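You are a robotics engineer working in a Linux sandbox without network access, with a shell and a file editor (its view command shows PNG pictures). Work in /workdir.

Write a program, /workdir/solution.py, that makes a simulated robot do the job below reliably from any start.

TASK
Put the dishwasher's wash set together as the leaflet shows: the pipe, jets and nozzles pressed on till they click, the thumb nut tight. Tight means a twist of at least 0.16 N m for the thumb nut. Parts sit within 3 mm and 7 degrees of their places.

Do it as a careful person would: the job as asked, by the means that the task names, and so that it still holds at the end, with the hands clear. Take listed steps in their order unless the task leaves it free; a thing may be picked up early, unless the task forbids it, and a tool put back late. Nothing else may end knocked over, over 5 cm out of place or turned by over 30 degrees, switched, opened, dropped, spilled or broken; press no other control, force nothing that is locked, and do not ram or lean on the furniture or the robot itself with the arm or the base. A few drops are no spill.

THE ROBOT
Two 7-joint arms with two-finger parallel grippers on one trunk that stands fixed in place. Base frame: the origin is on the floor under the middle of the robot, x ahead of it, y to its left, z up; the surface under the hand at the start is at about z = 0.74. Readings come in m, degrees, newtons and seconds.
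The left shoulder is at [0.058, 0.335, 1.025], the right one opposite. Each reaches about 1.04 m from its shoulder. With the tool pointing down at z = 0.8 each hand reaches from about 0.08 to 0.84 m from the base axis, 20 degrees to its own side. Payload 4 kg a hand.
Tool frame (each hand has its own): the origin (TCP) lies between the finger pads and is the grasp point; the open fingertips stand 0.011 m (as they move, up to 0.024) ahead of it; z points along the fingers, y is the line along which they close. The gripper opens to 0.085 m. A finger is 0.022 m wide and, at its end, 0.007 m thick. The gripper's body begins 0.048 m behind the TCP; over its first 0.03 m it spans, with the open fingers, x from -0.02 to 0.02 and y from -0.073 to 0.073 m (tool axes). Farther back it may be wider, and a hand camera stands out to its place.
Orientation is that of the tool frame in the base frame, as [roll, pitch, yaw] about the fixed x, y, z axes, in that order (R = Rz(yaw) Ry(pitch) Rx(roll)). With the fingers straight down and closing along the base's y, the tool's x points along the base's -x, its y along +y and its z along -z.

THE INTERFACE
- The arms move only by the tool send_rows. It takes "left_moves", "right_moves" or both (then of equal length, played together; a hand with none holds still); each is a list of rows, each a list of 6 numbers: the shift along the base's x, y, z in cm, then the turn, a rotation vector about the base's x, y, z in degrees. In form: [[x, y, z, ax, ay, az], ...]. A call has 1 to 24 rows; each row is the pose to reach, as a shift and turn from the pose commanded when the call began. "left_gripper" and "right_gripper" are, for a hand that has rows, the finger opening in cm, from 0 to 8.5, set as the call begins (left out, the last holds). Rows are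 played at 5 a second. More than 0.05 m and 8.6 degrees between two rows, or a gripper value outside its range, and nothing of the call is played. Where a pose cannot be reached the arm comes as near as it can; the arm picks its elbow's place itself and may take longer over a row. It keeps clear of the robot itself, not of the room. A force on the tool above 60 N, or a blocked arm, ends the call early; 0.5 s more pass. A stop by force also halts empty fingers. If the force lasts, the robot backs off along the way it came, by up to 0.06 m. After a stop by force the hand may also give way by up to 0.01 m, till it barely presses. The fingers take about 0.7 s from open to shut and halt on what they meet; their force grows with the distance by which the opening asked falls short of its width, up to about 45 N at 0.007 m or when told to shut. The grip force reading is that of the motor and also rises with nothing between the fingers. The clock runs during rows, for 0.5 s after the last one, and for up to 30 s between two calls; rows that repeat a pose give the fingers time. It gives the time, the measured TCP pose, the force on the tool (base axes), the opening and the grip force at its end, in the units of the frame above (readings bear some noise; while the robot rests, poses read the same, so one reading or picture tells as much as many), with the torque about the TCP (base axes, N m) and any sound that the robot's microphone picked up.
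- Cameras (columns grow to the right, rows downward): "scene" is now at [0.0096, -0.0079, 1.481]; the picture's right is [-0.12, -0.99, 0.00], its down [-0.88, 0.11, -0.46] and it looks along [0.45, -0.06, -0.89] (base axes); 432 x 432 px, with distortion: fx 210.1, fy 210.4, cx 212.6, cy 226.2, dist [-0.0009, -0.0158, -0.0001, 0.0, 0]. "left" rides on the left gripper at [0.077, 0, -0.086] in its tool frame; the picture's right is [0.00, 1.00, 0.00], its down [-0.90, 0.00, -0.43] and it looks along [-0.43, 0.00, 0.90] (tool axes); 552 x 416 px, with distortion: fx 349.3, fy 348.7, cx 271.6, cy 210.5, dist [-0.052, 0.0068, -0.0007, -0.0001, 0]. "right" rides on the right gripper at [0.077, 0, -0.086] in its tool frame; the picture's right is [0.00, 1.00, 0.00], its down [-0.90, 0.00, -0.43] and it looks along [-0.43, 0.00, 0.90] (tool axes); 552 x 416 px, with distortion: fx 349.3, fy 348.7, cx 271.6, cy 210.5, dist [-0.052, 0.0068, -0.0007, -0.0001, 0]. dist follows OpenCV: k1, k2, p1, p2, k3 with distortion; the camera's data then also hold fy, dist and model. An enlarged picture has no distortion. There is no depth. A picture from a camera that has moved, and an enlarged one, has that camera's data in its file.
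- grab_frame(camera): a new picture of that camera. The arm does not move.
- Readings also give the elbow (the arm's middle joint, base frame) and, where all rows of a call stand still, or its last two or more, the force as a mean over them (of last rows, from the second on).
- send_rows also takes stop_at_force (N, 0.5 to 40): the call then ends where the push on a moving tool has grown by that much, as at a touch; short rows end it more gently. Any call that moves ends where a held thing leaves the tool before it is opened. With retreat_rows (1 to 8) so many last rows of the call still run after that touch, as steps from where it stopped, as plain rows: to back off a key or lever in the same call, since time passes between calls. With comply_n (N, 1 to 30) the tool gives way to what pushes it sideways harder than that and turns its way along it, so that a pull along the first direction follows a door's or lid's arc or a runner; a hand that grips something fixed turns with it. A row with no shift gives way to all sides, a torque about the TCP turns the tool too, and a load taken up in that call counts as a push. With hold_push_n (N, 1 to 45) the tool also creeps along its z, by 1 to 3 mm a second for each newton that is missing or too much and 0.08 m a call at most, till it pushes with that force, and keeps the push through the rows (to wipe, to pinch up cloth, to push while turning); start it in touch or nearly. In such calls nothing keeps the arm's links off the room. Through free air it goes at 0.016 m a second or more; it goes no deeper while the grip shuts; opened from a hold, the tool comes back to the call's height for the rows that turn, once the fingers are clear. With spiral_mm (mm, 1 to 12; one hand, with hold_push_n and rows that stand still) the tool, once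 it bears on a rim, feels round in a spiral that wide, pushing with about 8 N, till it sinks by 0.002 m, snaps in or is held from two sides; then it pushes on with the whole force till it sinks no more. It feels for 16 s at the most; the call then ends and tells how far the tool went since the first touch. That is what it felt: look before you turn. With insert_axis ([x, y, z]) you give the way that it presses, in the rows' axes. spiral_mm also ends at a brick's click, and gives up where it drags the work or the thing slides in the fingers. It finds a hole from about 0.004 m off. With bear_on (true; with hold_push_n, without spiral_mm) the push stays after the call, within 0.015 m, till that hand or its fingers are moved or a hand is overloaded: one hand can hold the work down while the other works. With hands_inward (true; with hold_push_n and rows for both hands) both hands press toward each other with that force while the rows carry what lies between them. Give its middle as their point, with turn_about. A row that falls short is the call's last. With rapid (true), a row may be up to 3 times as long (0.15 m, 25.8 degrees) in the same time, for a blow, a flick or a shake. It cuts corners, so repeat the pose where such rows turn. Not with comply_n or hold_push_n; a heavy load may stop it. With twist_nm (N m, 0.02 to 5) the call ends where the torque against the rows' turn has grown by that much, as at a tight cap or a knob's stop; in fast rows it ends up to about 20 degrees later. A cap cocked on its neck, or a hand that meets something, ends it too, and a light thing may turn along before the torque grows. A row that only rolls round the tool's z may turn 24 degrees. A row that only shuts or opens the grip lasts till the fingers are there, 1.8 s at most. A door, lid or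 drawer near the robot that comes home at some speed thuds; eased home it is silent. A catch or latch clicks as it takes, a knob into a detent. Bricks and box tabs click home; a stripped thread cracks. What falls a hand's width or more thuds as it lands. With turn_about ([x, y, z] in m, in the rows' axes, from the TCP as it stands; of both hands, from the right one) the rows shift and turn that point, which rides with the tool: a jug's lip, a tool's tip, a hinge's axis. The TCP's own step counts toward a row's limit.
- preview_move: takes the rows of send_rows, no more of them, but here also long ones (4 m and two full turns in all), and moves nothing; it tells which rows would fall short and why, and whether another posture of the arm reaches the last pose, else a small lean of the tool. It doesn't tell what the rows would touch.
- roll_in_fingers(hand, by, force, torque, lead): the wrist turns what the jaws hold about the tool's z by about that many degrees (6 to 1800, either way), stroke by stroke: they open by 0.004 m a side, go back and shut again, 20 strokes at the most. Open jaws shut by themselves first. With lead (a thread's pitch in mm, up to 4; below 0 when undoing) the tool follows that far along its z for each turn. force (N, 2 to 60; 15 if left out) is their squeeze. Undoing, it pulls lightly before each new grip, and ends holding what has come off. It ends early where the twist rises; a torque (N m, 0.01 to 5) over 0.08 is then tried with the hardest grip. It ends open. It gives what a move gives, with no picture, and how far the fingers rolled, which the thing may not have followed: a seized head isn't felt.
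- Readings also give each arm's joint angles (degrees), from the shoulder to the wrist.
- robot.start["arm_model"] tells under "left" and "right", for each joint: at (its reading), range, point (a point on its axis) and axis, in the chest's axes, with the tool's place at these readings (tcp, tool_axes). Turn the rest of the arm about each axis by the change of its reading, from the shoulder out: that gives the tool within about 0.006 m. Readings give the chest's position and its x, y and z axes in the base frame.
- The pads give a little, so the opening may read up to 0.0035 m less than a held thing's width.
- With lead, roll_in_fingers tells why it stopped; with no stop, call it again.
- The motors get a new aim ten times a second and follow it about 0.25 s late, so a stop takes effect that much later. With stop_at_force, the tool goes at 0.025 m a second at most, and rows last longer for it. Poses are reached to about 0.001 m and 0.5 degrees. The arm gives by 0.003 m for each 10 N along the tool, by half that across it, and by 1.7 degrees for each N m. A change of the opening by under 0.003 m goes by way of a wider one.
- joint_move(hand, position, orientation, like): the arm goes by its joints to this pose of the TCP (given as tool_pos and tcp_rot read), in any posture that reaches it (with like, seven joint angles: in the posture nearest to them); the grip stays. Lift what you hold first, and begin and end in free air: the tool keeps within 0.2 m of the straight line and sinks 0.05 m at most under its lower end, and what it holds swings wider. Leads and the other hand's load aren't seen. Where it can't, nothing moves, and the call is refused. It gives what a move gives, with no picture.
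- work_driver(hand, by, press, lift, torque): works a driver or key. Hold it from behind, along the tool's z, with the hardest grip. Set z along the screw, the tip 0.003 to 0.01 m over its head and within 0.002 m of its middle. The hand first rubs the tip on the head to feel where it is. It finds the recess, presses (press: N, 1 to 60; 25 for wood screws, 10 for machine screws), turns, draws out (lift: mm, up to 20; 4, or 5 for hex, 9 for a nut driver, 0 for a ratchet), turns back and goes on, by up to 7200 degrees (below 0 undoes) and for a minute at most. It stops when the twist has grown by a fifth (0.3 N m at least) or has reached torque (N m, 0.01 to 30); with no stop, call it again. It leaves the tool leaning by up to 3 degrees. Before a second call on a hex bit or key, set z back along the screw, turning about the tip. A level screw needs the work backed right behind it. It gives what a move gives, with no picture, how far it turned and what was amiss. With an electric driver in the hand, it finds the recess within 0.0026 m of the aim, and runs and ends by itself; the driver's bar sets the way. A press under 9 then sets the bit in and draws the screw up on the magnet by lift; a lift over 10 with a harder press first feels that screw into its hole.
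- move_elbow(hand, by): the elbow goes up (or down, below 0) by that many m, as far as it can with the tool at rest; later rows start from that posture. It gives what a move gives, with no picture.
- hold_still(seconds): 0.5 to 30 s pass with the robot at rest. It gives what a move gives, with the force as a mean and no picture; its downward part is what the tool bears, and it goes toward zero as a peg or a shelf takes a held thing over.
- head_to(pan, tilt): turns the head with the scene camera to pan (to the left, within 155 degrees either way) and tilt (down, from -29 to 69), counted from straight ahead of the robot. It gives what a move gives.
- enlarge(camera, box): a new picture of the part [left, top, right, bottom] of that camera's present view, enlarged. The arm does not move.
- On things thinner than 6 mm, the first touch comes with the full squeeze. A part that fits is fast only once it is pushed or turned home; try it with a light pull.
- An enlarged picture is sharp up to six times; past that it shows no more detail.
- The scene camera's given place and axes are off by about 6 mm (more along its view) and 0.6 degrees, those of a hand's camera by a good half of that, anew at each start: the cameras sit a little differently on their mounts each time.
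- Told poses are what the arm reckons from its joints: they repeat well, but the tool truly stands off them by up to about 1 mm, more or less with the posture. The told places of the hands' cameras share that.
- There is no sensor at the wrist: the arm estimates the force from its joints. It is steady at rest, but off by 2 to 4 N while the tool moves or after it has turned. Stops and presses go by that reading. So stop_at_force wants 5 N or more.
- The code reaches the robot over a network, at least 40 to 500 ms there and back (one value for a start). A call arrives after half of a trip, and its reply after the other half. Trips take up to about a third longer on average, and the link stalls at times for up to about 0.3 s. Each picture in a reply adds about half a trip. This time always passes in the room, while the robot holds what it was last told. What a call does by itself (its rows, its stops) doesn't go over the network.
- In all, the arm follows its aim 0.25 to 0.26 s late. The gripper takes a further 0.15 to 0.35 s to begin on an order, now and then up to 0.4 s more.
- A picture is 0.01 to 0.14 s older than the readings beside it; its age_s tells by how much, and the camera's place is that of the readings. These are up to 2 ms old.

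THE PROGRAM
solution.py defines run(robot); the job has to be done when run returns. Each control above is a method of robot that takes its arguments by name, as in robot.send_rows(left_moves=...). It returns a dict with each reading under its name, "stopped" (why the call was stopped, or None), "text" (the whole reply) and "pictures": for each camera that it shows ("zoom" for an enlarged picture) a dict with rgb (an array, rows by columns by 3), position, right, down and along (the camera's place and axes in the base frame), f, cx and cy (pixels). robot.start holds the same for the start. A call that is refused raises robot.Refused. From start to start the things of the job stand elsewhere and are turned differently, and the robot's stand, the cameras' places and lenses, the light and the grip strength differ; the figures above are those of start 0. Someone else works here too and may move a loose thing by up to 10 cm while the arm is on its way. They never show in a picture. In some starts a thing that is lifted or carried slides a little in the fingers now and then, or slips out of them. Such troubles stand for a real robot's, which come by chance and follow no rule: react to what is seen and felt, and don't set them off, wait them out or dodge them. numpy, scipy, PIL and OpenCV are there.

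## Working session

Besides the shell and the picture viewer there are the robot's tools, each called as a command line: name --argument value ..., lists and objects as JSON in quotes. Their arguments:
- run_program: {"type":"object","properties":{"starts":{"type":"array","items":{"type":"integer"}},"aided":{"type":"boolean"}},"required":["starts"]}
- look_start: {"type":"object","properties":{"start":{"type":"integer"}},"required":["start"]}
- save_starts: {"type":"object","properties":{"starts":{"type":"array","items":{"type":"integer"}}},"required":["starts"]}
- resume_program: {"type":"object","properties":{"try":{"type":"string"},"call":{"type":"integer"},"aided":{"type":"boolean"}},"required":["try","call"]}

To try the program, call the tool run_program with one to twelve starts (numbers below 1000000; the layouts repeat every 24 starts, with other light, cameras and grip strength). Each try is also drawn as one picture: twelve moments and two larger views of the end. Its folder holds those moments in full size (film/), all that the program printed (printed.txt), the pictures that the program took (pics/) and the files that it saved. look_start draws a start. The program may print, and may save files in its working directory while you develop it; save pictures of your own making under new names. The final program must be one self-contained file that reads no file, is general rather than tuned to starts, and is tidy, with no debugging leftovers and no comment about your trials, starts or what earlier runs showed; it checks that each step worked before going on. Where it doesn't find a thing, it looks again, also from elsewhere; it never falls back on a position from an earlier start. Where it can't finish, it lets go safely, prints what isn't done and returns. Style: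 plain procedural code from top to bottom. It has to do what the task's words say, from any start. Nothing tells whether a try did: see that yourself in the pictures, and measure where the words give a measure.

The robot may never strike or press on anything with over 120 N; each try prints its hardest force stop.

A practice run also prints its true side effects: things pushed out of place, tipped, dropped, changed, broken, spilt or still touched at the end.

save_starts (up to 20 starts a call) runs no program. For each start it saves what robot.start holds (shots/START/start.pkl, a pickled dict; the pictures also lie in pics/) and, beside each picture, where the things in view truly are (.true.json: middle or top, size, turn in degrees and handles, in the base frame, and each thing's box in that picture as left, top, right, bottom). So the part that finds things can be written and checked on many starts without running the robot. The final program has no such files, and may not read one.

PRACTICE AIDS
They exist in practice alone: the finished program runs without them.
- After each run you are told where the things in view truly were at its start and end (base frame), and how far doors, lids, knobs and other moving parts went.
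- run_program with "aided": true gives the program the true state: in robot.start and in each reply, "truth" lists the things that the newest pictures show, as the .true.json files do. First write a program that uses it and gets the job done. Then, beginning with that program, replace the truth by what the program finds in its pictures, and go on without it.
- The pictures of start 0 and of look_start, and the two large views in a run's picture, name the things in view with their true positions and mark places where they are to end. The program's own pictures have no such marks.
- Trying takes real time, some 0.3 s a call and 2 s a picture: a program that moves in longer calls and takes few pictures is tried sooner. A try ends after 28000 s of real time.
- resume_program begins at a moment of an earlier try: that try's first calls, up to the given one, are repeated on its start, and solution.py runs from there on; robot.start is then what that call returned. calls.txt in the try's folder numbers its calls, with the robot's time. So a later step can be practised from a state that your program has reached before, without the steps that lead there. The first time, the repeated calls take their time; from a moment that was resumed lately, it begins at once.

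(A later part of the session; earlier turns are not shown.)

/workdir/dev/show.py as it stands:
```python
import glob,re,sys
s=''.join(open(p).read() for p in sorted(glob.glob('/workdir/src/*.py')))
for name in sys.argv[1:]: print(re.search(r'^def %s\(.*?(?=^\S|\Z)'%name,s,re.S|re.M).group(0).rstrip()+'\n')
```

View /workdir/runs/049_start125/film.png

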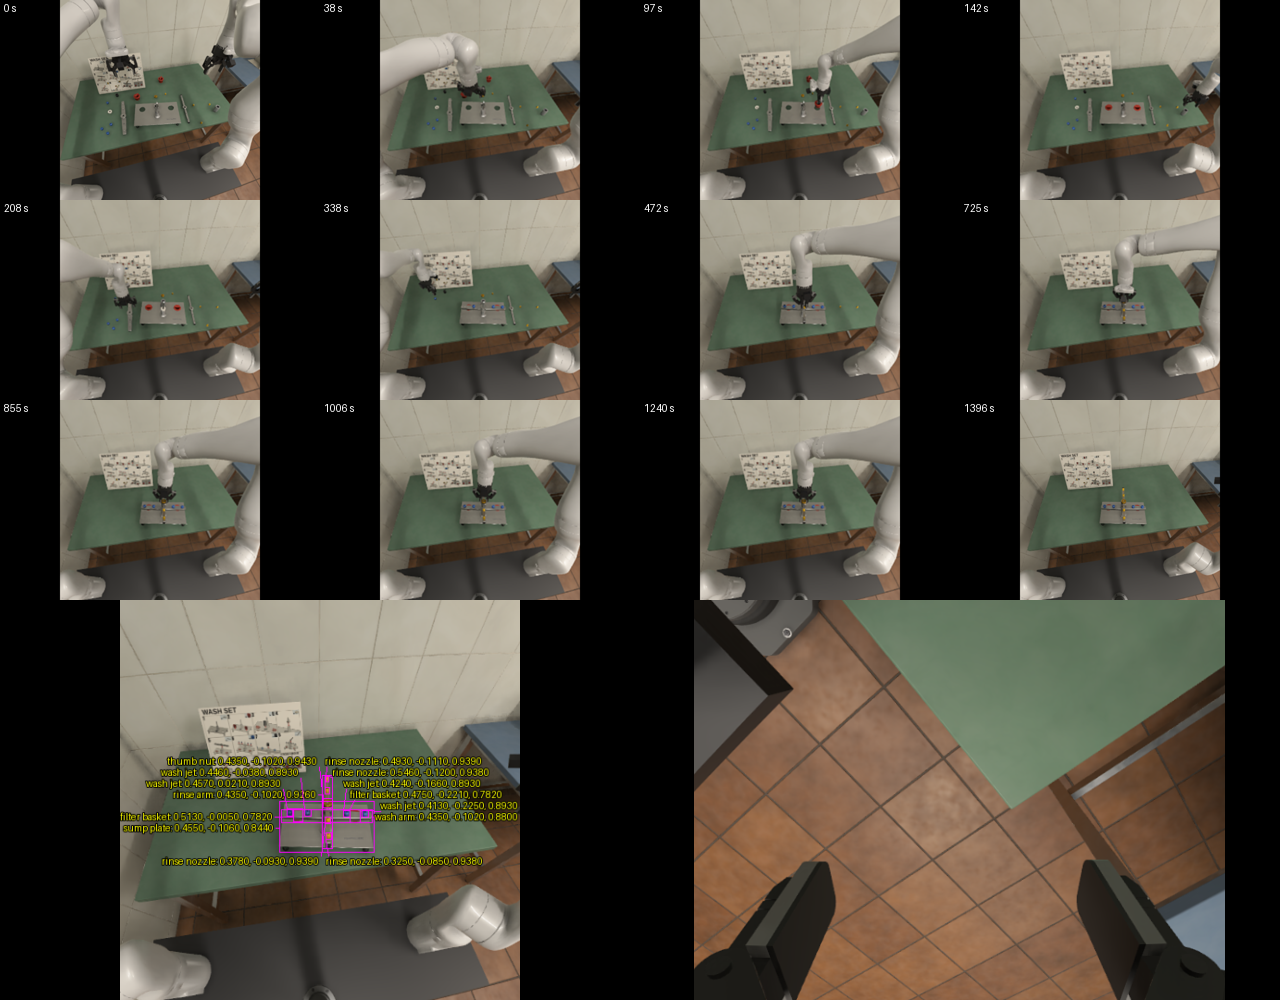

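```bash
cd /workdir && python dev/show.py turn_nut plan_strokes swing_hand stroke_left grip_at; grep -n "NUT_\|TWIST" src/[1-8]*.py | head -20; sed -n '/===== tighten/,$p' runs/049_start125/log.txt | grep -v "stop_at_force" | cut -c1-170 | head -90
```

```text
def turn_nut(hand, first, sweep):
    """One stroke with the nut in the fingers. Tells whether the nut stood firm: it stopped the hand
    with the full twist three times running, or its corners forced the fingers apart."""
    narrowest, stops = reading(hand, "finger_gap"), 0
    while stops or stroke_left(hand, first, sweep) > 3:
        by, step = (8, 1.2) if stops else (stroke_left(hand, first, sweep), 7.6)
        stopped = swing_hand(hand, -by, step, by * (NUT_PITCH / 360 + 0.0007 / sweep), twist_nm=NUT_TWIST)["stopped"]
        stops = stops + 1 if stopped else 0
        narrowest = min(narrowest, reading(hand, "finger_gap"))
        if stopped and "torque" not in stopped:
            break
        if stops == 3 or reading(hand, "finger_gap") > narrowest + 0.0007:
            return True
    return False

def plan_strokes():
    """The hand, the first pose and the sweep of the longest strokes that turn the nut, or None."""
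    points, plans = obstacles(*of_kind("nut", True)), []
    for hand in SIDE:
        for cost, width, grip in carrying_grips("nut"):
            poses = np.array([pose_of(seat_of(hand, "nut", 0) @ frame(yaw=-yaw) @ grip) for yaw in range(0, 360, 5)])
            effort = np.maximum(strain(hand, poses), strain(hand, raised(poses, 0.04)))
            effort += clearance(hand, poses, width + FINGER_PLAY, points) < 0.003
            for sweep in (45, 90, 135, 180):
                worst = np.max([np.roll(effort, -i) for i in range(sweep // 5 + 3)], axis=0)
                if worst.min() < 0.9:
                    plans.append(dict(cost=cost + 2 * worst.min() + 300 / sweep + (hand in world["parked"]),
                                      hand=hand, first=poses[worst.argmin()], sweep=sweep))
    return cheapest(plans)

def swing_hand(hand, by, step=7.6, sink=0.0, **options):
    """Turn the hand about the spindle."""
    shares = np.linspace(0, 1, 2 + min(23, int(abs(by) / step)))[1:]
    motions = [about_spindle(hand, by * share, -sink * share) for share in shares]
    return send(hand, [pose_of(motion @ world["aim"][hand]) for motion in motions], **options)

def stroke_left(hand, first, sweep):
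    return sweep / 2 + wrap(aim_of(hand)[3] - first[3] + sweep / 2)

def grip_at(hand, pose, width, above=None):
    """Bring the open hand from above to this pose and shut it; tells whether it holds that width."""
    above = raised(pose, 0.75 * height_above(hand, pose)) if above is None else above
    way = straight(aim_of(hand), above) + straight(above, pose)
    if not send(hand, way, width + FINGER_PLAY, stop_at_force=12)["stopped"]:
        set_gap(hand, 0)
    dbg("gripped", (tool_now(hand)[:3, 3] - pose[:3]) * 1000, reading(hand, "finger_gap") * 1000, reading(hand, "wrist_force"))  #dbg
    return holds(hand, width)

src/1_geometry.py:73:NUT_TRAVEL, NUT_PITCH, NUT_TWIST = 7 * MM, 1.25 * MM, 0.35
src/7_handling.py:494:        stopped = swing_hand(hand, -by, step, by * (NUT_PITCH / 360 + 0.0007 / sweep), twist_nm=NUT_TWIST)["stopped"]
src/7_handling.py:511:    width, lead = PARTS["nut"]["grip"][0] * MM, sweep / 360 * NUT_PITCH
src/7_handling.py:516:    for _ in range(int(2 * NUT_TRAVEL / lead)):
src/7_handling.py:522:        height = max(height - lead if offset is None else offset[2, 3], -NUT_TRAVEL)
src/7_handling.py:523:        firm_strokes = firm_strokes + firm if firm or height < 0.001 - NUT_TRAVEL else 0
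src/7_handling.py:530:    return firm_strokes == 2 and height < 0.0025 - NUT_TRAVEL
260 589 ===== tighten
260 589 strokes 1.67 right [435.0 -102.7 969.9 y165 t0] 180
260 589 route right 21 cost 21.3 room 30 strain 0 z 1.01 to [435.0 -102.7 1009.9 y165 t0]
264 603 gripped (-0.164 0.156 0.641) 28.8 (-0.6 -0.6 -0.3)
265 609    >  {'twist_nm': 0.35} [435.6 -102.7 969.7 y-15 t0] F (2.6 0.5 2.1) T (-0.43 0.24 -0.44) gap 28.8
267 611 seated nut <0.1 0.3 -0.2 y-0.0 t0.0> 0.917
270 621 gripped (-0.264 0.156 0.274) 28.8 (-1.9 0.8 0.9)
271 627    >  {'twist_nm': 0.35} [435.7 -102.7 969.1 y-15 t0] F (3.7 -0.4 1) T (-0.21 0.51 -0.48) gap 28.8
273 629 seated nut <0.2 0.3 -1.0 y-0.0 t0.0> 0.924
276 639 gripped (-0.164 0.356 0.21) 28.8 (0 -0.2 0.1)
277 645    >  {'twist_nm': 0.35} [435.8 -102.9 968.7 y-15 t0] F (3.3 2 1.4) T (-0.31 0.48 -0.44) gap 28.8
279 646 seated nut <0.2 0.2 -1.6 y-0.0 t0.0> 0.917
282 656 gripped (0.136 0.0556 0.7) 28.8 (-0.8 -0.9 -0.4)
283 662    >  {'twist_nm': 0.35} [435.3 -102.7 968.4 y-15 t0] F (1.6 2.7 1.9) T (-0.7 0.05 -0.39) gap 28.8
285 664 seated nut <0.0 0.2 -2.4 y-0.0 t0.0> 0.924
288 674 gripped (-0.164 0.156 0.0846) 28.8 (1.5 1.8 0.6)
289 679    >  {'twist_nm': 0.35} [435.5 -102.7 966.8 y-15 t0] F (2 1.5 -1) T (-0.32 0.17 -0.53) gap 28.8
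291 681 seated nut <0.1 0.2 -2.6 y-0.0 t0.0> 0.909
294 691 gripped (-0.164 0.356 -0.0706) 28.8 (0 0.7 -0.2)
295 696    >  {'twist_nm': 0.35} [435.5 -102.6 966.4 y-15 t0] F (1.2 1.4 -0.7) T (-0.38 0.14 -0.41) gap 28.8
297 698 seated nut <0.4 0.3 -3.1 y-0.0 t0.0> 0.917
300 708 gripped (0.436 0.0556 0.349) 28.8 (-0.7 0.1 0.5)
301 714    >  {'twist_nm': 0.35} [435.2 -102.4 966.7 y-15 t0] F (-0.2 0.6 1.2) T (-0.3 0.31 -0.4) gap 28.8
303 715 seated nut <0.1 0.2 -4.2 y-0.0 t0.0> 0.917
306 725 gripped (0.336 0.156 0.198) 28.8 (1.2 1.5 -1.6)
307 731    >  {'twist_nm': 0.35} [435.4 -102.5 965.3 y-15 t0] F (0.2 2.3 4.7) T (-0.39 0.31 -0.59) gap 28.8
309 733 seated nut <0.1 0.2 -4.9 y-0.0 t0.0> 0.917
312 742 gripped (-0.564 0.256 0.303) 28.8 (0.4 -1.9 -0.6)
313 748    >  {'twist_nm': 0.35} [436.0 -102.9 964.8 y-15 t0] F (4.3 3.3 3.7) T (-0.64 0.72 -0.4) gap 28.8
315 750 seated nut <0.1 0.3 -5.4 y-0.0 t0.0> 0.924
318 760 gripped (-0.0636 0.256 0.419) 28.8 (-0.2 1.1 1.1)
319 766    >  {'twist_nm': 0.35} [435.6 -102.4 964.2 y-15 t0] F (0.8 0.1 1.1) T (-0.37 -0.14 -0.34) gap 28.8
321 768 seated nut <0.2 0.3 -5.7 y-0.0 t0.0> 0.909
324 778 gripped (0.236 0.156 0.193) 28.8 (0.6 1.4 -3.4)
325 783    >  {'twist_nm': 0.35} [435.4 -102.6 963.8 y-15 t0] F (-2.1 1.6 3.4) T (-0.55 0.15 -0.44) gap 28.3
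327 785 seated nut <0.1 0.2 -6.6 y-0.0 t0.0> 0.917
330 795 gripped (0.0364 0.156 0.085) 28.3 (-1 2.1 1)
331 801    >  {'twist_nm': 0.35} [434.4 -102.5 962.5 y-15 t0] F (-1.5 0.6 1.2) T (-0.41 0.36 -0.58) gap 28.8
333 802 seated nut <0.0 0.3 -7.0 y-0.0 t0.0> 0.939
336 812 gripped (-0.0636 0.0556 -0.159) 28.8 (-0.1 -0.8 -0.4)
337 819    >  {'twist_nm': 0.35} [434.8 -102.6 961.0 y-15 t0] F (1.7 4.8 -1.2) T (-0.92 0.74 -0.23) gap 28.8
339 821 seated nut <0.4 0.3 -6.9 y-0.0 t0.0> 0.932
342 830 gripped (-0.264 0.256 -0.228) 28.8 (1.4 -0.8 1.3)
343 837    >  {'twist_nm': 0.35} [435.1 -102.5 961.5 y-15 t0] F (-0.4 3.4 -0.6) T (-0.7 0.24 -0.19) gap 28.8
345 839 seated nut <0.2 0.2 -7.0 y-0.0 t0.0> 0.932
348 848 gripped (0.136 -0.0444 0.341) 28.8 (0.3 2.6 0.1)
349 855    >  {'twist_nm': 0.35} [434.7 -102.5 961.5 y-15 t0] F (0.3 -1.3 0) T (0.05 0.26 -0.31) gap 28.8
351 857 seated nut <0.1 0.2 -7.0 y-0.0 t0.0> 0.932
354 867 gripped (-0.0636 0.256 -0.0587) 28.8 (-0.1 1.9 1)
355 872    >  {'twist_nm': 0.35} [434.7 -102.6 961.7 y-14 t0] F (0.6 0.2 -2.3) T (-0.3 0.37 -0.45) gap 28.8
357 874 seated nut <0.0 0.3 -7.1 y-0.0 t0.0> 0.932
360 884 gripped (0.136 0.256 0.341) 28.8 (1.6 1 -1.5)
361 890    >  {'twist_nm': 0.35} [434.5 -102.5 961.1 y-14 t0] F (-0.3 1.3 -0.3) T (-0.36 0.39 -0.27) gap 28.8
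363 892 seated nut <0.3 0.2 -6.8 y-0.0 t0.0> 0.917
366 902 gripped (-0.164 0.256 0.215) 28.8 (-0.7 2.8 -0.6)
367 908    >  {'twist_nm': 0.35} [434.7 -102.4 961.7 y-15 t0] F (0.3 -1.9 0.4) T (-0.03 0.1 -0.24) gap 28.8
369 911 seated nut <0.2 0.4 -6.9 y-0.0 t0.0> 0.932
372 920 gripped (-0.264 0.356 0.286) 28.8 (1.5 0 -1)
373 926    >  {'twist_nm': 0.35} [434.9 -102.5 960.9 y-15 t0] F (-1 1.1 -0.8) T (-0.36 0.09 -0.3) gap 28.8
375 928 seated nut <0.1 0.3 -6.9 y-0.0 t0.0> 0.932
378 938 gripped (-0.0636 0.156 -0.116) 28.8 (0 0 0.7)
379 944    >  {'twist_nm': 0.35} [434.7 -102.5 961.5 y-15 t0] F (1.2 2.1 0.3) T (-0.65 0.52 -0.22) gap 28.8
381 946 seated nut <-0.0 0.2 -7.1 y-0.0 t0.0> 0.939
384 956 gripped (-0.0636 0.156 0.441) 28.8 (1 -0.6 -1.4)
385 962    >  {'twist_nm': 0.35} [435.1 -102.6 961.1 y-15 t0] F (-1.5 0 0.3) T (-0.3 0.06 -0.24) gap 28.8
387 964 seated nut <0.1 0.2 -6.9 y-0.0 t0.0> 0.939
390 973 gripped (0.0364 0.0556 -0.156) 28.8 (0 0.1 1.9)
391 979    >  {'twist_nm': 0.35} [435.0 -102.8 962.2 y-15 t0] F (-1.1 1.5 -0.2) T (-0.38 0.44 -0.45) gap 28.8
393 981 seated nut <-0.1 0.1 -7.0 y-0.0 t0.0> 0.932
394 988 NUT 0 -6.96
396 991 strokes 1.67 right [435.0 -102.7 969.9 y165 t0] 180
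396 991 route right 1 cost 1.33 room 22.6 strain 0 z 1.01 to [435.0 -102.7 1009.9 y165 t0]
399 999 gripped (-0.364 0.156 0.241) 28.8 (-2.1 1.6 0.8)
400 1006    >  {'twist_nm': 0.35} [435.0 -102.6 968.8 y-14 t-0] F (0.4 1.3 1) T (-0.14 0.67 -0.42) gap 28.8
402 1008 seated nut <0.1 0.2 -7.0 y-0.0 t0.0> 0.955
405 1018 gripped (0.436 0.0556 0.241) 28.8 (-0.9 0.3 0.4)
406 1024    >  {'twist_nm': 0.35} [435.0 -102.6 961.0 y-14 t0] F (0.7 1 -0.4) T (-0.4 0.29 -0.34) gap 28.8
408 1026 seated nut <0.0 0.1 -6.8 y-0.0 t0.0> 0.924
411 1036 gripped (0.336 0.156 0.886) 28.8 (-0.3 -0.7 1.1)
412 1042    >  {'twist_nm': 0.35} [434.5 -102.4 962.1 y-14 t0] F (2.7 3.7 -1.3) T (-0.8 0.57 -0.26) gap 28.8
414 1044 seated nut <0.2 0.3 -7.0 y-0.0 t0.0> 0.932
417 1054 gripped (0.236 0.0556 -0.208) 28.8 (-0.5 1.6 -0.3)
418 1061    >  {'twist_nm': 0.35} [434.6 -102.2 961.7 y-14 t0] F (-0.2 -0.1 -0.2) T (-0.24 0.25 -0.32) gap 28.8
420 1062 seated nut <0.5 0.3 -7.0 y-0.0 t0.0> 0.947
423 1072 gripped (-0.264 0.356 -0.007) 28.8 (-0.3 1.9 -0.6)
424 1079    >  {'twist_nm': 0.35} [435.2 -102.4 961.0 y-14 t0] F (-0.9 2 0.4) T (-0.53 0.31 -0.38) gap 28.8
426 1081 seated nut <0.1 0.2 -6.9 y-0.0 t0.0> 0.939
429 1090 gripped (0.236 0.256 -0.0627) 28.8 (-0.2 -0.3 -0.5)
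430 1097    >  {'twist_nm': 0.35} [434.7 -102.6 961.7 y-14 t0] F (2.8 1.2 1.4) T (-0.26 0.72 -0.21) gap 28.8
432 1099 seated nut <0.1 0.2 -7.1 y-0.0 t0.0> 0.939
```

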